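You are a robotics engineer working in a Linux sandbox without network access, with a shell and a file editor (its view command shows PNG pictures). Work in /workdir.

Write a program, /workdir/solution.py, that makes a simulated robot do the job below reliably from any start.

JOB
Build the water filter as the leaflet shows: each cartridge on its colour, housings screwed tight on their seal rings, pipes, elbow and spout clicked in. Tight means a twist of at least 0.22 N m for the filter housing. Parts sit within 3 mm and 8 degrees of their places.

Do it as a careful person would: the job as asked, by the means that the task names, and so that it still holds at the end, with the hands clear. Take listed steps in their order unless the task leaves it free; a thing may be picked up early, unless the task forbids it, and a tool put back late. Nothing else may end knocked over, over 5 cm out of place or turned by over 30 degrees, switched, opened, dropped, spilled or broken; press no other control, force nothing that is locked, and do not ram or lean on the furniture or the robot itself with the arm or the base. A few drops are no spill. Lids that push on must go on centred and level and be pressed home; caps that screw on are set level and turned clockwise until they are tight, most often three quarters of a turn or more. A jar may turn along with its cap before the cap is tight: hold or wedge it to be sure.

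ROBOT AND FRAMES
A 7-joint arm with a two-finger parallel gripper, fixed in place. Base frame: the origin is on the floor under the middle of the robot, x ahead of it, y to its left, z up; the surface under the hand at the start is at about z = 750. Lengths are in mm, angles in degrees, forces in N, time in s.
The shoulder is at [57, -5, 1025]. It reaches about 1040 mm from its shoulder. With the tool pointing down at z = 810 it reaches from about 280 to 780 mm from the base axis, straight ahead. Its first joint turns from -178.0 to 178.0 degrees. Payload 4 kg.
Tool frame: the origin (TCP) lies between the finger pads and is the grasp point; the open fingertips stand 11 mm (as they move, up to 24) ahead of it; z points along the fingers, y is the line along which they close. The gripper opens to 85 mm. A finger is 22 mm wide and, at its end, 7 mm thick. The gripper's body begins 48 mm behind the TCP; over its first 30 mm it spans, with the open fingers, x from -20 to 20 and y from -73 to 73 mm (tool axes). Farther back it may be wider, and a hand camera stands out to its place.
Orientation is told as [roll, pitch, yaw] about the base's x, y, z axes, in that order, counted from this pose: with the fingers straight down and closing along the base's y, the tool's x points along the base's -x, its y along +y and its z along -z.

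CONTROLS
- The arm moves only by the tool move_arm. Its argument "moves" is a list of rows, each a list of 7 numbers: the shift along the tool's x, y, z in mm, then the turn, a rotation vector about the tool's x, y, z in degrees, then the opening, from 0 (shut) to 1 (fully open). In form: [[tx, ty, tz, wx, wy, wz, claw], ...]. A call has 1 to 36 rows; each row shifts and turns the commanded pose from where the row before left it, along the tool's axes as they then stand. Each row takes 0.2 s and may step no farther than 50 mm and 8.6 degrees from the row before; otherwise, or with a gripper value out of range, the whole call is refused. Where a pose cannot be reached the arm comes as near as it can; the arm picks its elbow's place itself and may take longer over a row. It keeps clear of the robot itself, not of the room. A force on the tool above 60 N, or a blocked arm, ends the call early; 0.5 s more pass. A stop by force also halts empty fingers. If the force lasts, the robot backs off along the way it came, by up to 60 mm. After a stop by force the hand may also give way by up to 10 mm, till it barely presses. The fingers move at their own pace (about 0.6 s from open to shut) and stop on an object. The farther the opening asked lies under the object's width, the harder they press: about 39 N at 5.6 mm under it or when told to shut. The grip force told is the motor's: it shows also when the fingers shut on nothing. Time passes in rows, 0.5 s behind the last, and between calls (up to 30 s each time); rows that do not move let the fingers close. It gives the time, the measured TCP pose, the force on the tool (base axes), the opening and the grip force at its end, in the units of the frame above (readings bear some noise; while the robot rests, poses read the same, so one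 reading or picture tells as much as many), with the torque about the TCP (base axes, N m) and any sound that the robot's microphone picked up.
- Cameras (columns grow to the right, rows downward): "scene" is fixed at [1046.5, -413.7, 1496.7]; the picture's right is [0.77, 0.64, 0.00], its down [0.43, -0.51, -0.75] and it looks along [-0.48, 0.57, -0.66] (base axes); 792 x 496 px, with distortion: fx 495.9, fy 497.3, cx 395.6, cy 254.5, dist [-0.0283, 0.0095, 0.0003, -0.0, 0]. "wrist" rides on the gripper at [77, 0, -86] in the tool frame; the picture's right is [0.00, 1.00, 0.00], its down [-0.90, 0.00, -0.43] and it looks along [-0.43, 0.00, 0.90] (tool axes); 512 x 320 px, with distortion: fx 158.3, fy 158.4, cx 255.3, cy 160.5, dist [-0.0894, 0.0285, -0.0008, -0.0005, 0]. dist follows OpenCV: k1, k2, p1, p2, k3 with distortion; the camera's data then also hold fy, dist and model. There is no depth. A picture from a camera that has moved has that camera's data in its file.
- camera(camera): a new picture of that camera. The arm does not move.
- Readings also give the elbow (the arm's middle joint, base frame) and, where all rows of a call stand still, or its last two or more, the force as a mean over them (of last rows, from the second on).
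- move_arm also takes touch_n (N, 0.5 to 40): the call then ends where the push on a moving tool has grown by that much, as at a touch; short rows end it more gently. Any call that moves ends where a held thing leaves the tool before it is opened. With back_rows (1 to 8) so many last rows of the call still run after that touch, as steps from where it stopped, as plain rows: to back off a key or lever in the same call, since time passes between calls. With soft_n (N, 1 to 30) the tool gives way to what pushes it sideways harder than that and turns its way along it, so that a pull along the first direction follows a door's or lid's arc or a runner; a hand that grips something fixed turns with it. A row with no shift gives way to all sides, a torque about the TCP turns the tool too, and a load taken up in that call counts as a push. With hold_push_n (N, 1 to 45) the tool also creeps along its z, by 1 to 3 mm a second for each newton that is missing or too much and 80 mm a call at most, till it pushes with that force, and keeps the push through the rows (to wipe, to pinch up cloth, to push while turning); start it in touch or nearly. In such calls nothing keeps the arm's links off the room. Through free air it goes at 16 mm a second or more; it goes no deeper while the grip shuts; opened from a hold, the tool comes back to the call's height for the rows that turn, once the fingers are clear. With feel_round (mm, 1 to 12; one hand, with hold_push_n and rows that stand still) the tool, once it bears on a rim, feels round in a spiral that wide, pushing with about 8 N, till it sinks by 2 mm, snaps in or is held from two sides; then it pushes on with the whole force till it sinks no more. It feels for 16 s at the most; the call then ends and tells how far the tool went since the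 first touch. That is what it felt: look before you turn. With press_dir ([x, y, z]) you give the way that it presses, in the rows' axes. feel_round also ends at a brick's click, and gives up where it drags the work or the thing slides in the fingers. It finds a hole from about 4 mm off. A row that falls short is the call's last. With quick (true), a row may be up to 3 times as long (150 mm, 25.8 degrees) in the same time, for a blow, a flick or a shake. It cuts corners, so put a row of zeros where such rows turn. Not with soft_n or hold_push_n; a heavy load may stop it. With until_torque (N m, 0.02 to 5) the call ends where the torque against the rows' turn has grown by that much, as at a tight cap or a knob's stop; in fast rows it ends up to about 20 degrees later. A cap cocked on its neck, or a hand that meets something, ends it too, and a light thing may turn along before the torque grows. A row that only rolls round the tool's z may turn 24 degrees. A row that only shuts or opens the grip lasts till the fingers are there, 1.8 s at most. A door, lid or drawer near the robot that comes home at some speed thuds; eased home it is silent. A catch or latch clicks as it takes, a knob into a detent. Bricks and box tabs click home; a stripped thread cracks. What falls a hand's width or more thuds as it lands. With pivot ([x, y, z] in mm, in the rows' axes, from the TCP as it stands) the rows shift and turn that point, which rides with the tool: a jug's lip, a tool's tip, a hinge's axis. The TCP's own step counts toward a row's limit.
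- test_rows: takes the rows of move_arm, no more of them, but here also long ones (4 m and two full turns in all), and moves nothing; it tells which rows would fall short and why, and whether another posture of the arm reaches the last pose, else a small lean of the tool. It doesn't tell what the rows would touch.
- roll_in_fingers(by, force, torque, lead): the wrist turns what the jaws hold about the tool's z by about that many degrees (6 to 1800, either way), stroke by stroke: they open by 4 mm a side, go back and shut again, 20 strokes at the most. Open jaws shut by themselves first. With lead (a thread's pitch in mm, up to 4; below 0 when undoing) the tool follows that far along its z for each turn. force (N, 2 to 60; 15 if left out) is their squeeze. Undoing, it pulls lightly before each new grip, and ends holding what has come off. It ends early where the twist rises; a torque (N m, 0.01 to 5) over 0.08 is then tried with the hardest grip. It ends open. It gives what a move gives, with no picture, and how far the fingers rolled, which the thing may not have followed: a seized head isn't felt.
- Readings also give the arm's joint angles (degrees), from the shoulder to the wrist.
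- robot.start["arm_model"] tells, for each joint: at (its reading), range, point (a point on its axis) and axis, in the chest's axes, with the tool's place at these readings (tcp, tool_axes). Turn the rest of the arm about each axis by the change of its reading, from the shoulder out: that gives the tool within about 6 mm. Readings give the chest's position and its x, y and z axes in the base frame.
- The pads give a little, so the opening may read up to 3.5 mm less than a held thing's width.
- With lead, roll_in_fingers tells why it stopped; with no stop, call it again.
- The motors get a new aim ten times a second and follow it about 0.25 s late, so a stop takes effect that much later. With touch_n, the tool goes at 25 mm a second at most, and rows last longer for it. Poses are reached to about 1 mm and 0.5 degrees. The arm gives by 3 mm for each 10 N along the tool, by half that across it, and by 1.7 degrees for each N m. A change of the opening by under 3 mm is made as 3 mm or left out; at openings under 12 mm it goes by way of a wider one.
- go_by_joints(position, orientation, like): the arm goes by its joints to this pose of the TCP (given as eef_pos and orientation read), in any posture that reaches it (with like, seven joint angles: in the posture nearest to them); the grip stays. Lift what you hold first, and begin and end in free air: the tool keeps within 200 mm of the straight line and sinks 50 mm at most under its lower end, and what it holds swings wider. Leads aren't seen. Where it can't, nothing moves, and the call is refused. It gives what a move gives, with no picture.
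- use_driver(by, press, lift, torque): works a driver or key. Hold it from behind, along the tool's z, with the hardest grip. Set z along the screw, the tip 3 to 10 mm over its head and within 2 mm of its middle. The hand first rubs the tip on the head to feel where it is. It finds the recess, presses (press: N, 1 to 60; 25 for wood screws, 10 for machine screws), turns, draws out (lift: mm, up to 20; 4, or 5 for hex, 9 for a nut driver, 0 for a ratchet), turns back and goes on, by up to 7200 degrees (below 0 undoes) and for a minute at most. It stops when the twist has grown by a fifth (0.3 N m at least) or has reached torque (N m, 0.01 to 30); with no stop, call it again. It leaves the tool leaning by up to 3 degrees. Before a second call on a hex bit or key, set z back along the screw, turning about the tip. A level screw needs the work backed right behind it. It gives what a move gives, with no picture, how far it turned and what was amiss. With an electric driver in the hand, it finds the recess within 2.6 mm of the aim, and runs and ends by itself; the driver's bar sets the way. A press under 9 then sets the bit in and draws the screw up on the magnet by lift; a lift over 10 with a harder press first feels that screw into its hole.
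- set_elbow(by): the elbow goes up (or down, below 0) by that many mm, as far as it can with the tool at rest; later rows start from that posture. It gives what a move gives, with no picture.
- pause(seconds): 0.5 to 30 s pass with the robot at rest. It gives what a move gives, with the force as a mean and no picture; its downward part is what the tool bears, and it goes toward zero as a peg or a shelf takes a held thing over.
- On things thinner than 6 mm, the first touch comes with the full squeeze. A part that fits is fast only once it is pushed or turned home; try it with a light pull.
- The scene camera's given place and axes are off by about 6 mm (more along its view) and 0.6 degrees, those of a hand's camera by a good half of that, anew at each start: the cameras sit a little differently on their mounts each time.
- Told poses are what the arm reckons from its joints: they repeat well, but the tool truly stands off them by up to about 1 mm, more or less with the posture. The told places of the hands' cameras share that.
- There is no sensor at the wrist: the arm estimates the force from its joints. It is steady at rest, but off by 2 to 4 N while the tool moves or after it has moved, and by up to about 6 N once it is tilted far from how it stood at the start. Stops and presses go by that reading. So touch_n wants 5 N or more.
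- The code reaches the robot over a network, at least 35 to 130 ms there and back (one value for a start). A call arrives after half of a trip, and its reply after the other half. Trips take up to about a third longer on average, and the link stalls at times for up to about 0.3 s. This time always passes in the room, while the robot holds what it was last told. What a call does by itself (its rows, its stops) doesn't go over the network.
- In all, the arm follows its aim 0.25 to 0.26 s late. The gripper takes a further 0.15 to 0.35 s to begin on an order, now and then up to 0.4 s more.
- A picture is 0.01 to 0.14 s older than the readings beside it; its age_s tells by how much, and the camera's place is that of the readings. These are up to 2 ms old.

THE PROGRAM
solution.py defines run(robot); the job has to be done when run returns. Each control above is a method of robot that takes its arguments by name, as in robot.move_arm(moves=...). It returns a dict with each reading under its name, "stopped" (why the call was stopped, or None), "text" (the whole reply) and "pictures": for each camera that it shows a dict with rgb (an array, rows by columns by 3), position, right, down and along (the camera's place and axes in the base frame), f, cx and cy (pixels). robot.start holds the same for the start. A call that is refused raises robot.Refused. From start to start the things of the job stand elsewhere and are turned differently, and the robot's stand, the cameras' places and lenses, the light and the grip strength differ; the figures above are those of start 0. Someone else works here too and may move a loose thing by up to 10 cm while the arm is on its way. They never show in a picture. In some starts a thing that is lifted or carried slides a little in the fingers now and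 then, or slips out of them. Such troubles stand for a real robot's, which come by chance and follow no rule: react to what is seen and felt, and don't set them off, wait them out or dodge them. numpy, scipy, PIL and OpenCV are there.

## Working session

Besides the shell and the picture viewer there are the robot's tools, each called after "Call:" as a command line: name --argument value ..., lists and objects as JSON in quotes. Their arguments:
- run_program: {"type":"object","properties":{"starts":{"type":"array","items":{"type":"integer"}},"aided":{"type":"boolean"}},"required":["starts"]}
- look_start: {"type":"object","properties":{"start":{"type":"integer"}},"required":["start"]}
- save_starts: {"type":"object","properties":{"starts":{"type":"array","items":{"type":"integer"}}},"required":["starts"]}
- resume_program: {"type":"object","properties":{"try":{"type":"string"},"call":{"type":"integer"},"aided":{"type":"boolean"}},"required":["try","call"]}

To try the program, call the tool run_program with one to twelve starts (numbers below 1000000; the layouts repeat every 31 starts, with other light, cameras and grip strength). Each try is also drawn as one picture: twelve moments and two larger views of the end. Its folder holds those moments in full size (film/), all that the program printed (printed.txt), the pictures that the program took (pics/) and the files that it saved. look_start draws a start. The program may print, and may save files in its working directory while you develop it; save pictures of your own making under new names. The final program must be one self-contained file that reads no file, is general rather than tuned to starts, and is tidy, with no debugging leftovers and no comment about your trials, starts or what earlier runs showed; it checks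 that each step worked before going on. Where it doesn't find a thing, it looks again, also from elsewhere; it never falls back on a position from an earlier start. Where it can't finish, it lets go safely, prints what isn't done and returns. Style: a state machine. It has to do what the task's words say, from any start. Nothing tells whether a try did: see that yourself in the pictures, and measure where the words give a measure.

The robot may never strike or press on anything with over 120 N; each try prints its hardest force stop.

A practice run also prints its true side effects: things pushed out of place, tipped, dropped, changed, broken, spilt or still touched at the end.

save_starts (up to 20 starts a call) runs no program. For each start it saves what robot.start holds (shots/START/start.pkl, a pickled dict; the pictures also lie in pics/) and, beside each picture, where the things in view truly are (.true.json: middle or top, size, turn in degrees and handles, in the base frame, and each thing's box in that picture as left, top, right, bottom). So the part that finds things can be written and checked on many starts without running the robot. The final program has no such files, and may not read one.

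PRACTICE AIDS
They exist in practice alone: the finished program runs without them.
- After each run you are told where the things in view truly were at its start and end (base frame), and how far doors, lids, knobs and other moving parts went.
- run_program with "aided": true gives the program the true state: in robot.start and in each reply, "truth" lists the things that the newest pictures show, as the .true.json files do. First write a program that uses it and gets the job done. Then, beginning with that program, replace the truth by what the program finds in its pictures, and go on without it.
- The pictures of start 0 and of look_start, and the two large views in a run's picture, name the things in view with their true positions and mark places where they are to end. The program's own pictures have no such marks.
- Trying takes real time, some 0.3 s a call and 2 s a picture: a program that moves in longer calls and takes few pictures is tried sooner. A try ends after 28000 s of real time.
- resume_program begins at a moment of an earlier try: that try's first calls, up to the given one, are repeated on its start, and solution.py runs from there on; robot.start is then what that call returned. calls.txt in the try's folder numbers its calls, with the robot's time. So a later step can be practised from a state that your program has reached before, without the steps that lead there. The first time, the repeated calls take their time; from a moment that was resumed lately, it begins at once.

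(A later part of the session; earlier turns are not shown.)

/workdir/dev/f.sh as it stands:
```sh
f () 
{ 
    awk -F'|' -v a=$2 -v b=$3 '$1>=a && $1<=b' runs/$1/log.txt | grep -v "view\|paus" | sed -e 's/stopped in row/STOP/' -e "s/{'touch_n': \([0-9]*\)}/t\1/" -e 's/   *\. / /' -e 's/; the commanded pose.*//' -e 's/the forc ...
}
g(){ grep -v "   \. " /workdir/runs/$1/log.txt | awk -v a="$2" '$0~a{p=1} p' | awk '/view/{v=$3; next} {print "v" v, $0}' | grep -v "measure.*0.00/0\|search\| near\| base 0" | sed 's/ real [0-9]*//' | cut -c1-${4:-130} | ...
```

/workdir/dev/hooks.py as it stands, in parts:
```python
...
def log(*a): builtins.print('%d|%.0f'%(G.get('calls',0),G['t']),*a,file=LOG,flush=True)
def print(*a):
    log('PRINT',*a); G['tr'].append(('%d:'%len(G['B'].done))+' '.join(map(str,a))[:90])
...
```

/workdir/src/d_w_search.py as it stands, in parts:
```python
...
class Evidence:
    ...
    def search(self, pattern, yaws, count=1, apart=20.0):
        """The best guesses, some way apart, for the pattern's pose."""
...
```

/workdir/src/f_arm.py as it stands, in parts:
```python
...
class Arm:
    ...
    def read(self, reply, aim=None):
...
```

```bash
cd /workdir; cat src/f_arm.py; cat src/e_hand.py
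```

```text
# ---------------------------------------------------------------------------------------------- the arm

POINTING_DOWN = np.diag([-1.0, 1.0, -1.0])
ROWS_PER_CALL = 36
SWIVELS = np.array([0, 15, -15, 30, -30, 45, -45, 60, -60])


class Trouble(Exception):
    """A step did not go as planned; the state machine decides what to do next."""


def spin(axis, angles):
    """Rotation matrices about one coordinate axis."""
    angles = np.radians(np.atleast_1d(angles))
    i, j = (axis + 1) % 3, (axis + 2) % 3
    out = np.zeros((len(angles), 3, 3))
    out[:, axis, axis] = 1
    out[:, i, i] = out[:, j, j] = np.cos(angles)
    out[:, j, i], out[:, i, j] = np.sin(angles), -np.sin(angles)
    return out


class Kinematics:
    """The arm as a ball-jointed shoulder, an elbow and a ball-jointed wrist; good to about 2 degrees."""

    def __init__(self, start):
        model = start['arm_model']
        points = np.array(model['point'])
        self.shoulder = np.array(start['chest position']) + [*points[0, :2], points[1, 2]]
        self.upper, self.fore, self.hand = np.linalg.norm(np.diff([*points[1::2], model['tcp']], axis=0), axis=1)
        self.low, self.high = np.array(model['range']).T
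        self.span = self.upper + self.fore - 8

    def stretch(self, T):
        """How far the wrist is from the shoulder."""
        return np.linalg.norm(T[..., :3, 3] - self.hand * T[..., :3, 2] - self.shoulder, axis=-1)

    def within_reach(self, T):
        """The pose, drawn in level toward the robot as far as the arm's length and its wrist's range demand."""
        wrist = T[:3, 3] - self.hand * T[:3, 2] - self.shoulder
        allowed = np.sqrt(max((self.span - 5) ** 2 - wrist[2] ** 2, 0))
        inward = -heading(bearing(wrist))
        drawn = [shift((max(0.0, np.hypot(*wrist[:2]) - allowed) + more) * inward) @ T for more in range(0, 180, 30)]
        return next((each for each in drawn if self.postures(each)[1].any()), drawn[0])

    def postures(self, T):
        """Joint angles for a pose, one row for each swivel of the elbow; and which rows are within range."""
        distance = self.stretch(T)
        if not 250 < distance < self.span:
            return np.zeros((len(SWIVELS), 7)), np.zeros(len(SWIVELS), bool)
        wrist = T[:3, 3] - self.hand * T[:3, 2] - self.shoulder
        line = wrist / distance
        up = unit(Z - line * line[2])
        along = (self.upper ** 2 - self.fore ** 2 + distance ** 2) / (2 * distance)
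        swivel = np.radians(SWIVELS)[:, None]
        outward = np.cos(swivel) * up + np.sin(swivel) * np.cross(line, up)
        elbow = along * line + np.sqrt(self.upper ** 2 - along ** 2) * outward
        frame, joints = np.tile(np.eye(3), (len(SWIVELS), 1, 1)), []
        for link, sense in ((elbow / self.upper, 1), ((wrist - elbow) / self.fore, -1), (T[:3, 2] + 0 * elbow, -1)):
            local = np.einsum('nji,nj->ni', frame, link)
            swing = np.degrees(np.arctan2(local[:, 1], local[:, 0]))
            bend = np.degrees(np.arccos(np.clip(local[:, 2], -1, 1)))
            joints += [sense * swing, bend]
            frame = frame @ spin(2, swing) @ spin(1, bend)
        local = T[:3, 0] @ frame
        joints = np.c_[np.transpose(joints), wrap(180 - np.degrees(np.arctan2(local[:, 1], local[:, 0])))]
        margin = np.array([10, 4, 25, 4, 25, 4, 15])
        return joints, ((joints > self.low + margin) & (joints < self.high - margin)).all(1) & (joints[:, 5] > 15)

    def solve(self, *poses):
        """Joint angles for poses that follow each other without the wrist turning over; None if there are none."""
        solved = [self.postures(T) for T in poses]
        joints, good = np.array([s[0] for s in solved]), np.array([s[1] for s in solved]).all(0)
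        good &= (np.abs(np.diff(joints, axis=0)) < 120).all((0, 2))
        return joints[:, good.argmax()] if good.any() else None

    def forward(self, joints):
        """The tool's poses for rows of joint angles."""
        q = np.atleast_2d(joints).T
        upper = spin(2, q[0]) @ spin(1, q[1])
        fore = upper @ spin(2, -q[2]) @ spin(1, q[3])
        out = np.tile(np.eye(4), (q.shape[1], 1, 1))
        out[:, :3, :3] = fore @ spin(2, -q[4]) @ spin(1, q[5]) @ spin(2, 180 - q[6])
        wrist = self.shoulder + self.upper * upper[..., 2] + self.fore * fore[..., 2]
        out[:, :3, 3] = wrist + self.hand * out[:, :3, 2]
        return out


def straight(start, end, step=40.0, angle=7.5):
    """Evenly spaced poses after `start` up to `end`."""
    change = untwist(inverse(start) @ end)
    count = int(max(1, np.ceil(np.linalg.norm(change[:3]) / step), np.ceil(np.linalg.norm(change[3:]) / angle)))
    return [start @ twist(change * k / count) for k in range(1, count + 1)]


def pointing(position, azimuth, lean=0.0):
    """The tool pointing down with its camera toward a bearing, and with its fingers leaning that way."""
    return shift(position) @ turn(Z, azimuth + 180) @ pose(POINTING_DOWN) @ turn(Y, lean)


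def raised(T, height):
    return shift(0, 0, height) @ T


def backed(T, distance):
    return T @ shift(0, 0, -distance)


class Arm:
    """Moves the tool through poses and keeps the latest readings.

    `tool` is the measured pose and `aim` the commanded one. At rest in free air the aim is set to the measured pose,
    so that the next move makes up for the arm's standing error.
    """

    # In mm for each newton: to yield to a force from the side; that the arm bends outward under a push.
    GIVE, BEND = 0.12, 0.2

    def __init__(self, robot):
        self.robot = robot
        self.kinematics = Kinematics(robot.start)
        self.sounds, self.opening, self.borne = '', FULL_WIDTH, 0.0
        self.read(robot.start)

    def read(self, reply, aim=None):
        rotation = Rotation.from_euler('xyz', reply['orientation'], degrees=True).as_matrix()
        self.tool = pose(rotation @ POINTING_DOWN, reply['eef_pos'])
        self.joints = np.array(reply['joint angles'], float)
        self.force = np.array(reply.get('mean force', reply['wrist_force']), float)
        self.torque = np.array(reply['wrist_torque'], float)
        self.width, self.stopped = reply['grip_width'], reply['stopped']
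        self.aim = self.tool if aim is None or self.stopped else aim
        self.sounds += str(reply.get('heard', ''))

    def follow(self, poses, rest=0, **options):
        """Pass through the poses and stand still for some rows; tells whether the tool got there unhindered."""
        angle = 25.0 if options.get('quick') else 8.4
        poses = [T for a, b in zip([self.aim, *poses], poses) for T in straight(a, b, 48, angle)] + poses[-1:] * rest
        while poses:
            chunk, poses = poses[:ROWS_PER_CALL], poses[ROWS_PER_CALL:]
            rows = [[*untwist(inverse(a) @ b).tolist(), self.opening / FULL_WIDTH]
                    for a, b in zip([self.aim, *chunk], chunk)]
            self.read(self.robot.move_arm(moves=rows, **options), chunk[-1])
            miss = untwist(inverse(chunk[-1]) @ self.tool)
            if self.stopped or np.linalg.norm(miss[:3]) > 10 or np.linalg.norm(miss[3:]) > 4:
                self.aim = self.aim if np.linalg.norm(self.force) > 7 else self.tool
                return False
        return True

    def move(self, target, step=40.0, rest=0, **options):
        arrived = self.follow(straight(self.aim, target, step), rest, **options)
        brushed = self.opening > 0 and 'left the tool' in (self.stopped or '')
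        return self.follow(straight(self.aim, target, step), rest, **options) if brushed else arrived

    def rise(self, height, **options):
        return self.move(raised(self.aim, height), **options)

    def set_opening(self, width):
        self.opening = float(np.clip(width, 0, FULL_WIDTH))
        self.follow([self.aim])

    def settle(self):
        """Come to rest in free air; returns the force that is read there."""
        self.read(self.robot.pause(seconds=0.5))
        self.borne = 0.0
        return self.force

    def step_under(self, load, height, push):
        """Step up or down, yield to the load's sideways part, and make up for the arm's bending under a push."""
        aside = self.GIVE * load * [1, 1, 0] * (abs(load[2]) > 2.5)
        aside += self.BEND * (self.borne - push) * heading(bearing(self.tool[:3, 3]))
        self.borne = push
        self.move(shift(aside + height * Z) @ self.aim, 4, rest=2)

    def unload(self, free):
        """Yield until the tool hardly presses or pulls."""
        for _ in range(4):
            load = self.force - free
            if abs(load[2]) < 3:
                return
            self.step_under(load, 0.5 * (load[2] - 1), 0.0)

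    def sink(self, goal, free, firmest, until):
        """Go down in short steps until the tool is so far above the goal or pushes that hard."""
        heard = len(self.sounds)
        for _ in range(24):
            load = self.force - free
            if self.tool[2, 3] - goal[2, 3] < until or load[2] > firmest or 'snap' in self.sounds[heard:]:
                break
            self.step_under(load, -3, load[2] + 2 if load[2] > 2.5 else 0.0)
        return self.tool[2, 3] - goal[2, 3] < until

    def rock(self, pivot, radius):
        """Circle round and twist a little, to ease what the tool holds into an opening."""
        circle = [about(pivot, shift(radius * heading(angle)) @ turn(Z, 1.5 * heading(2 * angle)[1]))
                  for angle in range(0, 721, 60)]
        self.follow([T @ self.aim for T in circle] + [self.aim], rest=2)

    def go_by_joints(self, target, joints):
        angles = Rotation.from_matrix(target[:3, :3] @ POINTING_DOWN).as_euler('xyz', degrees=True)
        try:
            self.read(self.robot.go_by_joints(position=target[:3, 3].tolist(), orientation=angles.tolist(),
                                              like=joints.tolist()))
        except self.robot.Refused:
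            return False
        return not self.stopped


class Eye:
    """The hand camera, with the correction of its mount."""

    def __init__(self, arm):
        self.arm = arm
        self.whites = []
        self.told_mount = inverse(arm.tool) @ View(arm.robot.start['pictures']['wrist'], []).told
        self.correction = np.eye(4)

    @property
    def mount(self):
        return self.told_mount @ self.correction

    def look(self):
        self.arm.settle()
        view = View(self.arm.robot.camera(camera='wrist')['pictures']['wrist'], self.whites)
        view.width = self.arm.width
        self.place(view)
        return view

    def place(self, view):
        view.pose, view.tool = view.told @ self.correction, view.told @ inverse(self.told_mount)
        mask_hand(view, view.tool, view.width)

    def calibrate(self, views, base):
        """Find the mount's correction and the base's pose together, from views of the base from several sides."""
        slack = np.r_[20, 20, 0.1, 0.05, 0.05, 5, 5, 5, 8, 0.6, 0.6, 0.6, np.tile([0.3] * 3 + [0.04] * 3, len(views))]
        state = np.zeros(len(slack))

        def cameras(state):
            return [view.told @ twist(state[6:12]) @ twist(own) for view, own in zip(views, state[12:].reshape(-1, 6))]

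        for reach in (9, 7, 5, 4, 3, 2, 2):
            for view, camera in zip(views, cameras(state)):
                view.pose = camera
            found = [find_edges(view, BASE, base @ twist(state), reach) for view in views]

            def errors(state):
                return np.concatenate([softened(edge_errors(edges, base @ twist(state), camera), reach / 4)
                                       * np.sqrt(edges.weights) * 2
                                       for edges, camera in zip(found, cameras(state))] + [state / slack])

            state = least_squares(errors, state, max_nfev=5, x_scale=slack).x
        self.correction = twist(state[6:12])
        for view in views:
            self.place(view)
        return base @ twist(state)


# ---------------------------------------------------------------------------------------------- the hand

FULL_WIDTH, SHUT = 85.0, 2.5


def fingertip(width):
    """How far the fingertips stand ahead of the TCP: the fingers swing forward as they close."""
    return 11 + 0.95 * (np.sqrt(57.15 ** 2 - (width / 2 - 4.9) ** 2) - 43.04)


def finger_boxes(width):
    """Boxes (lowest corner, highest corner) round both fingers in the tool frame; the pads come first."""
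    half, tip = width / 2, fingertip(width)
    boxes = []
    for x, inner, outer, back, front in (
            (11, half, half + 7.5, tip - 20, tip),
            (7.5, half + 5, half + 12.5, tip - 20, tip - 4),
            (11, half, half + 13, tip - 38, tip - 20),
            (14, half + 2, half + 22, tip - 46, tip - 34),
            (20, half + 2, half + 32, tip - 60, tip - 42),
            (20, min(half + 2, 0.5 * half + 6), max(half + 32, 58 + 0.3 * half), -95, tip - 60)):
        boxes += [((-x, inner, back), (x, outer, front)), ((-x, -outer, back), (x, -inner, front))]
    return np.array(boxes)


BODY_BOXES = np.array([
    ((-22, -38, -100), (22, 38, -60)),       # palm
    ((-40, -42, -150), (40, 42, -96)),       # gripper housing
    ((-47, -47, -340), (47, 47, -140)),      # wrist
    ((60, -22, -122), (100, 22, -78)),       # hand camera
    ((30, -15, -140), (80, 15, -102)),       # its bracket
    ((30, -48, -200), (90, 48, -143)),       # sensor head on the wrist
    ((-60, -26, -140), (-30, 26, -88)),      # block opposite the camera
], float)


def hand_boxes(width):
    return np.vstack([finger_boxes(width), BODY_BOXES])


BOX_MARGINS = np.repeat([1.0, 0.3, 2.0, 3.0, 4.0, 5.0, 8.0], [2] * 6 + [len(BODY_BOXES)])
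OWN_MARGINS = np.repeat([-0.5, 5.0], [12, len(BODY_BOXES)])  # toward the part that the hand comes for


def box_corners(boxes):
    picks = np.array([[i, j, k] for i in (0, 1) for j in (0, 1) for k in (0, 1)])
    return boxes[:, picks, np.arange(3)]


def box_distance(boxes, points):
    """The distance from each box to the nearest of the points; negative if one is inside."""
    if not len(points):
        return np.full(len(boxes), np.inf)
    gap = np.maximum(boxes[:, None, 0] - points, points - boxes[:, None, 1])
    return (np.linalg.norm(np.maximum(gap, 0), axis=2) + np.minimum(gap.max(2), 0)).min(1)


def mask_hand(view, tool, width):
    """Mark the pixels that the hand covers."""
    view.free[:] = 1
    for corners in box_corners(np.vstack([finger_boxes(width), BODY_BOXES[:1]])):
        points = np.vstack([(corners[:, None] * (1 - k) + corners * k).reshape(-1, 3) for k in (0, 0.25, 0.5)])
        outline = cv2.convexHull(np.int32(view.project(apply(tool, points)) * 8))
        cv2.fillConvexPoly(view.free, outline, 0, shift=3)
    view.free = cv2.erode(view.free, np.ones((3, 3), np.uint8))
```

```bash
cd /workdir; . dev/f.sh; awk -F'|' '$1>=655 && $1<=761' runs/035_start254/log.txt | grep -v "view\|paus" | sed -e 's/stopped in row/STOP/' -e 's/; the commanded pose.*//' -e 's/   *\. / /' | cut -c1-150
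```

```text
655|908 move 1  p [538.9 277.6 923.5] F [0.7 -1.7 -0.4] Mz -0.03 w 45.5   
656|913 move 19  p [523.4 373.0 977.4] F [-0.5 -1.8 -0.8] Mz -0.09 w 45.5   
657|914 move 1 {'touch_n': 15} p [523.3 372.5 962.6] F [0.5 -0.8 -0.2] Mz 0.02 w 45.5   
659|917 move 3 {'touch_n': 9} p [522.7 372.8 941.2] F [-0.8 -0.3 0.7] Mz 0.02 w 45.5   
660|918 move 1  p [523.0 373.7 942.6] F [-0.0 0.9 0.5] Mz 0.10 w 34.3   
661|922 move 11 {'until_torque': 0.4, 'quick': True} p [523.1 374.8 940.4] F [2.4 2.9 2.1] Mz -0.01 w 34.1   
662|924 move 1  p [523.2 374.7 940.4] F [0.1 -1.4 1.1] Mz -0.01 w 46.3   
663|928 move 13 {'quick': True} p [522.3 373.6 939.8] F [1.0 0.2 0.3] Mz 0.10 w 46.3   
664|930 move 1  p [522.8 373.7 939.8] F [1.4 0.6 0.4] Mz -0.02 w 34.8   
665|934 move 11 {'until_torque': 0.4, 'quick': True} p [523.3 373.8 938.0] F [1.8 0.8 0.5] Mz 0.04 w 34.8   
666|935 move 1  p [522.5 373.1 937.8] F [1.2 -0.7 0.4] Mz 0.00 w 46.0   
667|940 move 13 {'quick': True} p [522.8 372.5 937.0] F [0.5 -2.0 0.8] Mz -0.15 w 46.0   
668|941 move 1  p [523.0 373.8 937.3] F [0.6 -1.7 0.7] Mz -0.10 w 34.8   
669|945 move 11 {'until_torque': 0.4, 'quick': True} p [523.0 373.8 935.5] F [2.3 0.5 1.0] Mz 0.02 w 34.8   
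670|946 move 1  p [522.5 373.3 935.6] F [1.3 -1.2 0.2] Mz 0.03 w 46.3   
671|951 move 13 {'quick': True} p [522.4 372.6 935.5] F [0.9 -1.2 0.3] Mz 0.01 w 46.3   
672|952 move 1  p [522.6 373.6 935.7] F [1.4 -1.3 0.4] Mz 0.03 w 34.8   
673|956 move 11 {'until_torque': 0.4, 'quick': True} p [523.3 373.7 933.6] F [2.2 0.2 -1.1] Mz -0.03 w 34.8   
674|957 move 1  p [522.8 372.9 933.6] F [1.0 -1.2 -1.2] Mz -0.02 w 46.0   
675|961 move 13 {'quick': True} p [522.6 373.2 933.2] F [-0.3 -1.6 -0.2] Mz 0.12 w 46.0   
676|963 move 1  p [522.7 373.5 933.4] F [0.2 -1.0 -0.2] Mz 0.07 w 34.1   
677|967 move 11 {'until_torque': 0.4, 'quick': True} p [522.9 372.4 932.2] F [2.4 -0.6 1.9] Mz 0.02 w 34.3   
678|968 move 1  p [522.5 373.5 931.6] F [1.4 -0.9 0.7] Mz 0.05 w 46.0   
679|970 move 1  p [523.2 373.6 931.7] F [0.5 -1.0 -0.6] Mz 0.09 w 34.3   
680|971 move 3  p [523.2 373.6 931.7] F [0.2 -1.4 -0.6] Mz 0.25 w 34.3   
681|972 move 3  p [523.2 373.6 931.7] F [0.1 -1.2 -0.6] Mz 0.25 w 34.3   
682|974 move 3  p [523.2 373.8 931.8] F [0.0 -1.1 -0.4] Mz 0.30 w 34.3   
683|975 move 3  p [523.2 373.5 931.7] F [1.3 1.1 -0.7] Mz 0.16 w 34.3   
684|976 move 3  p [523.2 373.5 931.7] F [1.4 1.4 -0.7] Mz 0.13 w 34.3   
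685|977 move 3  p [523.2 373.3 931.8] F [-0.2 -0.7 -0.5] Mz 0.02 w 34.3   
686|978 move 3  p [523.2 373.4 931.8] F [-0.2 -1.0 -0.6] Mz 0.11 w 34.3   
687|980 move 3  p [523.2 373.4 931.8] F [-0.3 -0.9 -0.6] Mz 0.07 w 34.3   
688|981 move 3  p [523.2 373.5 931.8] F [-0.5 -0.8 -0.6] Mz 0.20 w 34.1   
689|982 move 3  p [523.2 373.5 931.8] F [-0.6 -0.9 -0.6] Mz 0.17 w 34.1   
690|983 move 3  p [523.2 373.6 931.8] F [-0.5 -1.0 -0.9] Mz 0.33 w 34.1   
691|984 move 3  p [523.2 373.7 931.8] F [-0.5 -0.8 -0.8] Mz 0.18 w 34.1   
692|985 move 1  p [523.2 373.6 931.8] F [-0.6 -1.0 -1.1] Mz -0.08 w 46.0   
692|985  tight False
693|990 move 13 {'quick': True} p [522.2 373.1 931.8] F [0.1 -0.8 0.2] Mz 0.00 w 46.0   
694|991 move 1  p [522.1 373.8 931.7] F [0.8 0.1 0.0] Mz -0.08 w 34.8   
695|998 move 11 {'until_torque': 0.4, 'quick': True} p [523.2 373.5 932.4] F [2.2 -0.7 3.2] Mz 0.06 w 34.3   
696|999 move 1  p [522.8 373.0 931.0] F [1.4 -1.5 1.5] Mz 0.07 w 46.0   
697|1001 move 1  p [523.2 373.1 931.4] F [2.0 -2.0 0.8] Mz -0.03 w 34.3   
698|1002 move 3  p [523.1 373.1 931.4] F [4.2 -2.1 0.8] Mz 0.19 w 34.3   
699|1003 move 3  p [523.1 373.2 931.4] F [4.2 -2.2 0.7] Mz 0.30 w 34.3   
700|1004 move 3  p [523.0 373.2 931.4] F [4.1 -2.2 0.8] Mz 0.28 w 34.3   
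701|1006 move 3  p [523.0 373.3 931.4] F [2.1 -2.5 1.0] Mz 0.40 w 34.3   
702|1007 move 3  p [523.0 373.5 931.4] F [1.6 -2.5 0.9] Mz 0.27 w 34.3   
703|1008 move 3  p [523.0 373.5 931.3] F [1.6 -2.9 0.8] Mz 0.22 w 34.3   
704|1009 move 3  p [523.0 373.5 931.3] F [1.6 -3.0 1.0] Mz 0.12 w 34.3   
705|1010 move 3  p [523.0 373.5 931.4] F [1.5 -3.1 0.9] Mz 0.23 w 34.3   
706|1011 move 3  p [523.0 373.6 931.4] F [1.7 -3.1 0.9] Mz 0.09 w 34.3   
707|1012 move 3  p [523.0 373.7 931.4] F [1.7 -3.1 1.0] Mz 0.06 w 34.3   
708|1014 move 3  p [523.0 373.7 931.4] F [1.7 -3.1 0.9] Mz 0.14 w 34.3   
709|1015 move 3  p [523.0 373.8 931.4] F [1.6 -2.8 0.9] Mz 0.16 w 34.1   
710|1016 move 1  p [522.7 373.4 931.4] F [1.6 -2.5 0.8] Mz -0.01 w 46.0   
710|1016  tight False
711|1020 move 13 {'quick': True} p [523.0 372.9 931.3] F [0.2 -1.7 -1.0] Mz 0.04 w 46.0   
712|1022 move 1  p [522.7 373.4 931.6] F [0.3 -1.1 -0.7] Mz 0.00 w 34.8   
713|1028 move 11 {'until_torque': 0.4, 'quick': True} p [523.0 373.4 932.3] F [2.3 -0.3 2.0] Mz 0.08 w 34.8   
714|1030 move 1  p [522.6 373.1 932.0] F [0.9 -1.4 1.0] Mz -0.04 w 46.0   
715|1031 move 1  p [523.1 373.2 932.2] F [1.9 -1.4 0.5] Mz 0.03 w 34.8   
716|1032 move 3  p [523.1 373.3 932.2] F [1.4 -2.0 0.6] Mz 0.22 w 34.8   
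717|1034 move 3  p [523.1 373.4 932.2] F [0.7 -1.9 0.5] Mz 0.26 w 34.3   
718|1035 move 3  p [523.1 373.4 932.2] F [0.4 -1.6 0.8] Mz 0.23 w 34.3   
719|1036 move 3  p [523.1 373.4 932.2] F [0.3 -1.9 0.3] Mz 0.22 w 34.3   
720|1037 move 3  p [523.1 373.5 932.2] F [0.5 -1.7 0.1] Mz 0.24 w 34.3   
721|1038 move 3  p [523.1 373.5 932.2] F [0.5 -1.5 0.4] Mz 0.19 w 34.3   
722|1040 move 3  p [523.1 373.5 932.2] F [0.2 -1.8 0.5] Mz 0.25 w 34.3   
723|1041 move 3  p [523.1 373.6 932.2] F [0.2 -1.5 0.5] Mz 0.29 w 34.3   
724|1042 move 3  p [523.1 373.6 932.2] F [0.2 -1.2 0.8] Mz 0.27 w 34.3   
725|1043 move 3  p [523.0 373.4 932.2] F [1.3 0.4 0.4] Mz 0.17 w 34.3   
726|1044 move 3  p [523.1 373.3 932.2] F [0.1 -1.3 0.5] Mz 0.12 w 34.3   
727|1045 move 3  p [523.1 373.3 932.2] F [-0.0 -1.8 0.5] Mz 0.11 w 34.3   
728|1046 move 1  p [523.1 373.3 932.2] F [0.1 -1.8 0.3] Mz -0.01 w 46.3   
728|1046  tight False
729|1051 move 13 {'quick': True} p [522.8 372.9 931.9] F [-0.8 -0.8 0.4] Mz -0.10 w 46.3   
730|1052 move 1  p [522.9 373.5 931.8] F [-0.6 -0.6 0.4] Mz -0.07 w 34.8   
731|1059 move 11 {'until_torque': 0.4, 'quick': True} p [523.0 372.9 932.2] F [3.1 -1.2 1.0] Mz 0.13 w 34.8   
732|1060 move 1  p [522.6 372.7 931.7] F [1.4 -1.4 0.9] Mz 0.01 w 46.0   
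733|1061 move 1  p [523.1 372.9 932.1] F [2.1 -1.5 1.1] Mz -0.24 w 34.8   
734|1062 move 3  p [523.1 372.9 932.1] F [3.1 -2.1 2.5] Mz 0.02 w 34.8   
735|1064 move 3  p [523.0 373.0 932.1] F [3.3 -2.3 2.6] Mz 0.23 w 34.8   
736|1065 move 3  p [523.0 373.1 932.1] F [2.4 -2.4 3.1] Mz 0.10 w 34.8   
737|1066 move 3  p [523.0 373.2 932.1] F [1.1 -2.4 3.5] Mz 0.18 w 34.8   
738|1067 move 3  p [523.0 373.2 932.1] F [0.8 -2.1 3.8] Mz 0.20 w 34.3   
739|1068 move 3  p [523.1 373.4 932.3] F [0.8 -2.1 3.9] Mz 0.03 w 34.3   
740|1070 move 3  p [523.1 373.5 932.3] F [0.7 -2.0 3.9] Mz 0.26 w 34.3   
741|1071 move 3  p [523.0 373.7 932.3] F [0.5 -1.8 4.0] Mz 0.23 w 34.3   
742|1072 move 3  p [523.0 373.7 932.3] F [0.4 -1.6 4.1] Mz 0.09 w 34.3   
743|1073 move 3  p [523.1 373.5 932.2] F [1.0 -0.7 3.4] Mz 0.29 w 34.3   
744|1074 move 3  p [523.1 373.6 932.2] F [0.0 -1.7 3.2] Mz 0.20 w 34.3   
745|1075 move 3  p [523.1 373.6 932.2] F [0.3 -1.7 1.2] Mz 0.16 w 34.3   
746|1077 move 1  p [523.1 373.6 932.1] F [0.0 -1.8 0.3] Mz 0.01 w 46.3   
746|1077  tight False
747|1081 move 13 {'quick': True} p [523.0 372.9 931.5] F [-0.1 -1.7 0.5] Mz -0.01 w 46.3   
748|1082 move 3  p [522.2 373.6 967.2] F [-0.6 -3.5 -1.2] Mz -0.16 w 46.3   
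749|1086 move 18  p [435.2 424.4 923.2] F [0.2 -1.9 0.3] Mz -0.05 w 46.3   
752|1089 move 6  p [538.3 277.2 923.4] F [-1.4 -2.3 -0.1] Mz -0.11 w 46.3   
754|1090  base 0.78/35 [0.26, -0.37, 0.02, -0.0, -0.01, -0.42]
754|1090  atseat 0.75/185 [0.0 0.1 0.9 0.3 0.1 -0.0]
754|1090 LOCATE 9 housing real 1277
755|1092 move 1  p [538.5 277.2 923.8] F [-1.5 -1.9 -0.4] Mz -0.09 w 85.3   
756|1094 move 6  p [444.7 418.5 912.6] F [0.6 -2.2 0.1] Mz -0.07 w 85.3   
759|1097 move 5  p [536.9 287.4 912.8] F [-0.3 -1.4 -0.9] Mz -0.12 w 85.3   
761|1098  measure housing 0.75/198 moved [0.0 -0.1 -0.0] at [523.1 372.5 859.6] up [-0.0, 0.01, 1.0]
761|1098  search housing (np.True_,) ['0.00[548.5 323.1 818.3]', '0.00[526.1 304.9 823.9]', '0.00[580.0 314.1 819.9]', '0.00[527.5 329.1 818.3]']
761|1098 PLAN 9 housing real 1284
761|1098  plan housing seat yaw -180 cost 0.0 w33 gc0.0 lean 0>0 r 641>642
761|1098 PICK 9 housing real 1284
```

```bash
cd /workdir; head -3 runs/035_start254/calls.txt | cut -c1-300; sed -n '680,684p' runs/035_start254/calls.txt | cut -c1-400; cat dev/hooks.py | head -70; grep -c "tight False" runs/03[15]_start*/log.txt; grep -h "tight True" -B4 runs/035_start249/log.txt | sed -e 's/   *\. / /' | cut -c1-120
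```

```text
1 0.1 s camera
2 9.3 s go_by_joints
3 10.3 s pause
680 971.3 s move_arm
681 972.5 s move_arm
682 973.7 s move_arm
683 974.9 s move_arm
684 976.0 s move_arm


# ======== development hooks (not part of the final program)
import pickle,time,builtins,os,traceback,functools
np.set_printoptions(precision=1,suppress=True,linewidth=220)
LOG=open('log.txt','w'); os.makedirs('v',exist_ok=True); G={'n':0,'t':0,'B':None,'tr':[],'t0':time.time()}
START=int(os.getcwd().split('start')[-1].split('_')[0])
def log(*a): builtins.print('%d|%.0f'%(G.get('calls',0),G['t']),*a,file=LOG,flush=True)
def print(*a):
    log('PRINT',*a); G['tr'].append(('%d:'%len(G['B'].done))+' '.join(map(str,a))[:90])
def f1(v): return '['+' '.join('%.1f'%x for x in v)+']'
def dump_scene(name):
    b=G['B']; sc=b.scene
    pickle.dump(dict(base=sc.base,tray=sc.tray,leaflet=sc.leaflet,ground=sc.ground,things=[((KINDS+[BARS]).index(t.kind),t.pose,t.mounted) for t in sc.things],part=sc.things.index(b.part) if b.part in sc.things else None,done=[sc.things.index(t) for _,t in b.done],
        order=[(KINDS+[BARS]).index(s.kind) for s in b.steps or []],white=np.median(b.eye.whites,axis=0),correction=b.eye.correction,told_mount=b.eye.told_mount,kin=b.arm.kinematics.__dict__),open(f'v/{name}.pkl','wb'))
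class Spy:
    def __init__(s,r): s._r=r
    def __getattr__(s,n):
        f=getattr(s._r,n)
        if n in('start','Refused'): return f
        def g(**k):
            r=f(**k); G['calls']=G.get('calls',0)+1
            if n!='camera':
                G['t']=r['t']; o={a:b for a,b in k.items() if a not in('moves','position','orientation','like','press_dir','seconds')}
                log('   .',n[:4],len(k.get('moves',[])),o or '','p',f1(r['eef_pos']),'F',f1(r.get('mean force',r['wrist_force'])),'Mz %.2f w %.1f'%(r['wrist_torque'][2],r['grip_width']),r['stopped'] or '',r.get('heard',''),
                    [l for l in r['text'].split('\n') if 'fe' in l or 'short' in l] if 'feel_round' in k or 'short' in r['text'] else '')
            return r
        return g
def wrap_(cls,name,after):
    f=getattr(cls,name)
    @functools.wraps(f)
    def g(s,*a,**k):
        r=f(s,*a,**k); after(s,r,*a,**k); return r
    setattr(cls,name,g)
def saved(s,v):
    G['n']+=1; v.n=G['n']; d={k:getattr(v,k) for k in('told','pose','tool','width','rgb','focus','centre','lens','white')}; b=G['B']
    d['state']=G.get('state'); d['base']=b.scene.base; d['things']=[((KINDS+[BARS]).index(t.kind),t.pose) for t in b.scene.things]; d['part']=b.scene.things.index(b.part) if b.part in b.scene.things else None
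    if b.mover.load: d['load']=((KINDS+[BARS]).index(b.mover.carried.kind),b.grip)
    pickle.dump(d,open('v/%d.pkl'%v.n,'wb')); log('  view',v.n)
wrap_(Eye,'look',saved)
wrap_(Eye,'calibrate',lambda s,r,*a:log(' cal',untwist(s.correction)))
wrap_(Scene,'measure',lambda s,r,t,*a,**k:(t is G['B'].part or r.support<.55 or k) and log(' measure',t.kind.name,'%.2f/%d'%(r.support,r.sought),'moved',f1(apply(r.pose,t.kind.shape.middle)-t.middle),'at',f1(apply(r.pose,t.kind.shape.middle)),'up',np.round(r.pose[2,:3],2).tolist()))
wrap_(Scene,'refit_base',lambda s,r,*a,**k:log(' base %.2f/%d'%(r.support,r.sought),np.round(untwist(inverse(s.base)@r.pose),2).tolist()))
wrap_(Scene,'search',lambda s,r,k,*a,**kw:log(' search',k.name,a[3:],['%.2f'%f.proof+f1(apply(f.pose,k.shape.middle)) for f in sorted(r,key=lambda f:-f.proof)[:4]]))
wrap_(Builder,'seen_at_seat',lambda s,r,*a:log(' atseat %.2f/%d'%(r.support,r.sought),f1(s.offset(a[0],r.pose))))
_refit=Scene.refit
def refit(s,t,views,slack=(3,3,2,6,6,6),*a,**k):
    r=_refit(s,t,views,slack,*a,**k)
    if slack[0]==0.7: log(' near %.2f/%d'%(r.support,r.sought),f1(apply(r.pose,t.kind.shape.middle)-t.middle))
    return r
Scene.refit=refit
_fp=fit_pose
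def fit_pose(shape,guess,views,slack,*a,**k):
    r=_fp(shape,guess,views,slack,*a,**k)
    if any(slack is h for h in HELD.values()) or slack is SLID or slack is FALLEN: G.setdefault('fits',[]).append((r.support,r.sought))
    return r
_ex=Builder.examine_load
def ex(s,*a):
    g=s.grip; n0=G['n']; G['fits']=[]; v=_ex(s,*a); P=shift(0,0,fingertip(s.arm.width)-6); F=G['fits']
    log(' inhand %.2f/%d'%F[0],'loose %.2f'%max(F[1:15])[0] if F[1:] else '','again %.2f %.2f'%(F[-2][0],F[-1][0]) if G['n']>n0+1 else '','SLID' if g is not s.grip else '',f1(untwist(inverse(P)@s.mover.load.pose@inverse(g)@P))); return v
Builder.examine_load=ex
def planned(s,tr,*a):
    dump_scene('plan%d'%G['n'])
    if tr.thing is None: return log(' plan NONE')
    A=tr.thing.pose@tr.twin@tr.grasp.pose; B=tr.place.pose@tr.grasp.pose
    log(' plan',tr.thing.kind.name,'seat yaw %d'%wrap(bearing(tr.place.pose[:3,0])-bearing(s.scene.base[:3,0])) if tr.place.seat else 'park','cost %.1f w%d gc%.1f lean %d>%d'%(tr.cost,tr.grasp.width,tr.grasp.cost,angle_between(A[:3,2],-Z),angle_between(B[:3,2],-Z)),'r %d>%d'%(np.hypot(*A[:2,3]),np.hypot(*B[:2,3])))
wrap_(Planner,'plan',planned)
for st in State:
    if hasattr(Builder,st.name.lower()):
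        def mk(n,f):
runs/031_start218/log.txt:0
runs/031_start220/log.txt:2
runs/031_start221/log.txt:0
runs/031_start224/log.txt:0
runs/031_start227/log.txt:0
runs/031_start230/log.txt:2
runs/031_start233/log.txt:0
runs/031_start235/log.txt:0
runs/031_start238/log.txt:0
runs/031_start243/log.txt:1
runs/031_start244/log.txt:0
runs/031_start245/log.txt:0
runs/035_start249/log.txt:0
runs/035_start251/log.txt:1
runs/035_start253/log.txt:2
runs/035_start254/log.txt:4
runs/035_start258/log.txt:2
runs/035_start262/log.txt:0
runs/035_start264/log.txt:1
runs/035_start268/log.txt:0
runs/035_start269/log.txt:0
runs/035_start270/log.txt:0
runs/035_start272/log.txt:3
runs/035_start274/log.txt:0
582|872 move 1  p [692.0 283.3 929.3] F [-0.5 2.1 1.9] Mz 0.08 w 34.0   
583|873 move 3  p [692.0 283.3 929.3] F [-0.6 1.8 1.8] Mz 0.34 w 34.0   
584|874 move 3  p [692.0 283.4 929.3] F [-0.7 1.7 1.9] Mz 0.51 w 34.0   
585|876 move 1  p [692.1 283.4 929.3] F [-0.6 2.2 1.8] Mz 0.09 w 46.0   
585|876  tight True
--
666|1009 move 3  p [640.1 342.2 932.2] F [1.9 -0.7 1.4] Mz 0.28 w 34.0   
667|1010 move 3  p [640.1 342.2 932.2] F [1.8 -0.6 1.4] Mz 0.20 w 34.0   
668|1011 move 3  p [640.1 342.2 932.2] F [1.8 -0.7 1.4] Mz 0.42 w 34.0   
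669|1012 move 1  p [640.1 342.1 932.2] F [1.6 -0.5 1.5] Mz 0.00 w 46.0   
669|1012  tight True
--
749|1148 move 3  p [583.0 405.5 932.9] F [-0.2 -0.8 0.7] Mz 0.29 w 34.8   
750|1149 move 3  p [583.1 405.5 932.9] F [-0.1 -0.7 0.4] Mz 0.38 w 34.8   
751|1150 move 3  p [583.1 405.5 932.9] F [0.0 -0.6 0.5] Mz 0.60 w 34.8   
752|1152 move 1  p [583.1 405.5 932.8] F [-0.1 -0.3 0.5] Mz 0.12 w 45.6   
752|1152  tight True
```

```bash
cd /workdir; for r in 035_start272 035_start253 035_start258 031_start220 031_start230 035_start251 035_start264; do echo == $r; python3 - <<E
import re
L=open('runs/$r/log.txt').read().split('\n')
out=[]
for i,l in enumerate(L):
    if ' tight ' in l:
        j=i-2; s=[]
        while ' move 3 ' in L[j]:
            s.append(re.search(r'Mz (\S+)',L[j]).group(1)); j-=1
        w=re.search(r' w (\S+)',L[j]).group(1); z=re.search(r'p \[\S+ \S+ (\S+)\]',L[j]).group(1)
        print(l.split()[0],l.split()[-1],'z',z,'w',w,'start',re.search(r'Mz (\S+)',L[j]).group(1),' '.join(s[::-1]),'open',re.search(r'Mz (\S+)',L[i-1]).group(1), '| stroke', 'STOP' if 'stopped' in L[j-2] else '')
E
done
```

```text
== 035_start272
648|897 True z 931.7 w 33.8 start -0.11 0.37 0.34 0.43 0.39 0.77 open 0.06 | stroke STOP
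740|1050 False z 931.2 w 34.6 start 0.07 0.06 0.10 0.09 0.06 0.04 0.05 0.06 0.06 0.09 0.10 0.13 0.09 open -0.12 | stroke STOP
749|1064 True z 932.8 w 34.6 start -0.13 -0.08 0.18 0.40 open -0.07 | stroke STOP
829|1171 False z 940.7 w 33.8 start 0.02 0.02 0.11 0.02 0.05 0.07 0.00 0.02 0.09 0.08 0.15 0.09 0.08 open -0.09 | stroke STOP
847|1198 False z 940.8 w 34.9 start 0.13 0.12 0.07 0.04 0.03 -0.05 0.01 0.00 0.06 0.03 0.05 -0.04 0.05 open 0.10 | stroke STOP
876|1279 True z 932.3 w 33.8 start -0.01 -0.01 0.23 0.47 open 0.02 | stroke STOP
== 035_start253
661|936 False z 932.3 w 34.0 start -0.06 -0.08 -0.02 -0.05 0.02 -0.07 0.05 0.00 0.03 0.07 -0.01 0.11 0.12 open -0.05 | stroke STOP
679|958 False z 932.8 w 34.0 start -0.09 -0.03 -0.08 -0.09 -0.05 -0.10 -0.03 -0.10 -0.06 -0.13 -0.05 -0.05 -0.11 open -0.08 | stroke STOP
688|969 True z 931.9 w 34.7 start -0.02 -0.01 0.19 0.48 open -0.04 | stroke STOP
771|1096 True z 932.6 w 34.0 start -0.15 0.28 0.55 open 0.00 | stroke STOP
851|1217 True z 931.0 w 34.7 start 0.05 0.32 0.18 0.41 open 0.00 | stroke STOP
== 035_start258
625|901 False z 937.0 w 34.0 start 0.27 0.25 0.30 0.28 0.23 0.26 0.32 0.32 0.32 0.30 0.34 0.31 0.36 open 0.33 | stroke STOP
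642|936 True z 931.9 w 34.0 start 0.17 0.51 0.44 0.72 open 0.31 | stroke STOP
716|1034 False z 940.7 w 34.7 start 0.31 0.37 0.36 0.37 0.36 0.37 0.35 0.33 0.35 0.33 0.32 0.33 0.36 open 0.34 | stroke STOP
739|1089 True z 932.7 w 34.7 start 0.16 0.41 0.37 0.50 0.52 0.55 open 0.10 | stroke STOP
831|1234 True z 932.3 w 34.4 start 0.26 0.11 0.56 0.72 open 0.24 | stroke STOP
== 031_start220
666|981 False z 932.1 w 34.0 start 0.05 0.17 0.03 0.09 0.09 0.09 0.04 0.18 0.01 0.02 0.23 0.23 0.30 open 0.11 | stroke STOP
684|1003 False z 933.2 w 34.3 start -0.17 -0.17 -0.10 -0.02 -0.08 -0.08 0.02 -0.04 -0.04 0.01 0.03 0.03 0.00 open -0.09 | stroke STOP
693|1014 True z 933.0 w 34.3 start 0.09 0.34 0.34 0.61 open 0.07 | stroke STOP
774|1143 True z 932.9 w 33.7 start -0.13 -0.05 0.17 0.37 open -0.22 | stroke STOP
855|1268 True z 932.4 w 34.3 start -0.02 0.22 0.22 0.41 open 0.05 | stroke STOP
== 031_start230
675|989 False z 932.2 w 34.3 start -0.11 -0.11 0.14 0.20 0.24 0.13 0.15 0.14 0.28 open 0.00 | stroke 
682|1002 True z 932.1 w 34.7 start 0.03 0.26 open -0.11 | stroke STOP
763|1131 True z 932.1 w 34.3 start -0.15 -0.17 0.15 0.34 open -0.20 | stroke STOP
841|1260 False z 932.5 w 34.7 start -0.21 -0.03 0.18 0.21 open -0.06 | stroke 
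850|1274 True z 931.4 w 34.3 start -0.15 0.16 0.17 0.41 open 0.02 | stroke STOP
== 035_start251
608|912 True z 931.4 w 34.8 start 0.03 0.40 0.51 open 0.10 | stroke 
698|1052 True z 932.2 w 34.8 start 0.10 0.22 0.19 0.30 0.28 0.38 0.31 0.30 0.39 0.38 0.39 0.38 0.56 open 0.06 | stroke STOP
791|1204 False z 931.6 w 34.4 start 0.16 0.36 0.35 0.28 0.36 0.37 0.29 0.27 0.29 0.26 0.39 0.46 0.34 open 0.11 | stroke 
800|1220 True z 932.3 w 34.4 start 0.17 0.39 0.36 0.64 open 0.14 | stroke STOP
== 035_start264
664|942 True z 932.8 w 34.3 start -0.06 0.34 0.23 0.50 open 0.03 | stroke STOP
746|1074 False z 931.9 w 34.9 start 0.01 -0.02 0.19 0.22 0.29 0.28 0.33 0.43 open 0.13 | stroke STOP
755|1086 True z 932.0 w 34.0 start 0.08 0.29 0.31 0.48 open 0.06 | stroke STOP
866|1280 True z 929.5 w 34.0 start 0.00 0.36 0.26 0.32 0.47 open 0.02 | stroke STOP
```

```bash
cd /workdir; cat src/a_head.py | sed -n 1,45p; cat src/c_parts.py
```

```text
"""Build the three-stage water filter of the leaflet.

The hand camera finds every part by its colours and its shape, and measures it again in the fingers.
A state machine takes the parts in the leaflet's order: pipes, elbow, seal rings, cartridges, housings, spout.

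    FIND_KIT -> NEXT_STEP -> LOCATE -> PLAN -> PICK -> CARRY -> SEAT -> CHECK -> NEXT_STEP ... -> INSPECT -> END

PLAN may first have a part moved for a better grasp (SET_DOWN, SHOVE). CHECK finishes a part that is not home yet
(PRESS, SWIVEL, FLATTEN, WIPE, SCREW). Any trouble leads by RECOVER and SURVEY to NEXT_STEP, too much to GIVE_UP.

Lengths are in mm, angles in degrees, forces in N. A pose is a 4 x 4 matrix in the robot's base frame.
"""
from collections import namedtuple
from copy import copy
from dataclasses import dataclass
from enum import Enum, auto
from itertools import combinations, permutations, product, takewhile

import cv2
import numpy as np
from scipy.optimize import least_squares
from scipy.spatial import KDTree
from scipy.spatial.transform import Rotation

cv2.setNumThreads(1)

# ---------------------------------------------------------------------------------------------- poses

X, Y, Z = np.eye(3)


def unit(v):
    v = np.asarray(v, float)
    return v / np.maximum(np.linalg.norm(v, axis=-1, keepdims=True), 1e-9)


def pose(rotation=np.eye(3), position=(0, 0, 0)):
    out = np.eye(4)
    out[:3, :3], out[:3, 3] = rotation, position
    return out


def shift(x, y=None, z=None):
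    return pose(position=x if y is None else (x, y, z))

# ---------------------------------------------------------------------------------------------- the kit

TABLE_Z, TRAY_Z = 749.7, 754.7

# The base's frame lies under its middle, with x from IN to OUT and the sockets on the -y side.
DECK, SOCKET_TOP, NECK_TOP = 36.0, 50.0, 53.0
BASE_HALF = np.array([155.0, 64.0])
PIPE_SEATS, INLET, OUTLET = ((-42.5, -42), (42.5, -42)), (-132, -42), (132, -42)
NECKS = ((-85, 22), (0, 22), (85, 22))
STEM, STEM_RADIUS = 11.7, 4.2

PORTS = ([post(DECK, SOCKET_TOP, 8.6, BLUE, 4.6, (x + dx, y)) for x, y in PIPE_SEATS for dx in (-20, 20)]
         + [post(DECK, SOCKET_TOP, 8.5, GREY, 4.9, at) for at in (INLET, OUTLET)]
         + [post(DECK, NECK_TOP, 23.5, WHITE, 20.1, at) for at in NECKS])
BASE = Shape(PORTS + [post(DECK, DECK + 0.1, port.bore, SHADE, at=port.start[:2]) for port in PORTS], backdrop=WHITE,
             blocks=[np.vstack([lattice(np.linspace(-155, 155, 45), np.linspace(-64, 64, 19), [DECK])]
                               + [outline(*BASE_HALF, z, 7) for z in (0, 9, 18, 27)])])
NECK_PIECES = [np.array([(*at, z) + 30 * heading(angle) for angle in range(0, 360, 20) for z in (DECK, NECK_TOP)])
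               for at in NECKS]

# The tray's frame lies on its floor, with the rails for the rings on the -y side.
TRAY_HALF, RAIL_TOP, HOLDER = np.array([370.0, 160.0]), 9.4, (325, 124.5)
STANDS = ([post(0, 11, 8.5, SLATE, 4.8, at) for at in ((-245, 115), (-205, 115), (-245, 45), (-205, 45), (-305, 95))]
          + [post(0, 36, 13.5, SLATE, 10.5, HOLDER)])
TRAY = Shape(STANDS + [Rod((x - 31, y, 7), (x + 31, y, 7), 2, SLATE) for x in (-95, 0, 95) for y in (-104, -72)]
             + [Rod((-368, y, 4), (368, y, 4), 3, SLATE) for y in (-158, 158)]
             + [Rod((x, -158, 4), (x, 158, 4), 3, SLATE) for x in (-368, 368)])

# The leaflet's frame lies on the table under the middle of its lower edge; it leans back toward +y.
LEAFLET_HALF, LEAFLET_LENGTH, LEAFLET_LEAN = 210.0, 297.0, turn(X, -27)
LEAFLET = apply(LEAFLET_LEAN,
                lattice(np.linspace(-LEAFLET_HALF, LEAFLET_HALF, 43), [0], np.linspace(0, LEAFLET_LENGTH, 31)))
LEAFLET_STAND = lattice(np.linspace(-214, 214, 23), np.linspace(8, 190, 10), [3])

# Each part's frame lies at its lowest point, with z up as it is mounted.
PIPE = Shape([post(low, high, radius, PALE, at=(x, 0))
              for x in (-20, 20) for low, high, radius in ((0, STEM, STEM_RADIUS), (STEM, 34, 7.9), (34, 37, 6.6))]
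             + [Rod((-13, 0, 29.2), (13, 0, 29.2), 6.2, BLUE)])
BAR = Shape([Rod((-13, 0, 7.9), (13, 0, 7.9), 6.2, BLUE)]
            + [Rod((x, 0, 7.9), (x + 15, 0, 7.9), 7.9, CLEAR) for x in (-28, 13)])
ELBOW = Shape([post(0, STEM, STEM_RADIUS, GREY), post(STEM, 34, 7.9, GREY), post(34, 37, 6.6, GREY),
               Rod((0, 0, 29), (-25.5, 0, 29), 7, GREY), Rod((-25.5, 0, 29), (-29, 0, 29), 7.9, RED)])
HOOK = [(0, -y, z) for y, z in ((0, 118), (5.5, 130), (17, 137), (39, 137), (47.5, 131.5), (50.5, 121), (50.5, 108))]
SPOUT = Shape([post(0, 12, STEM_RADIUS, CHROME), post(12, 33, 8.9, CHROME), post(33, 39, 8.4, CHROME),
               post(39, 42, 6.4, CHROME), post(42, 118, 4.8, CHROME)]
              + [Rod(start, end, 4.8, CHROME) for start, end in zip(HOOK, HOOK[1:])])
SPOUT_FEET = np.array([(0, 0, 13, 10), (*HOOK[1], 4.8), (*HOOK[-2], 4.8)])  # middles and radii of what it lies on
RING = Shape([post(0.4, 4.6, 29, RED, 24.3)])
SEDIMENT, CARBON = Shape([post(0, 100, 19.2, PALE, 4.6)]), Shape([post(0, 100, 19.2, BLACK)])
MINERAL = Shape([post(low, high, 19.2, colour, 4.6)
                 for low, high, colour in ((8, 91, GREEN), (99, 100, GREEN), (0, 8, CLEAR), (91, 99, CLEAR))])
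HOUSING = Shape([post(0, 8, 27.6, BLUE, 24.5), post(8, 99.5, 26.8, CLEAR, 24.5), post(99.5, 103.5, 27.4, BLUE),
                 post(103.5, 127, 16.9, BLUE)])
```

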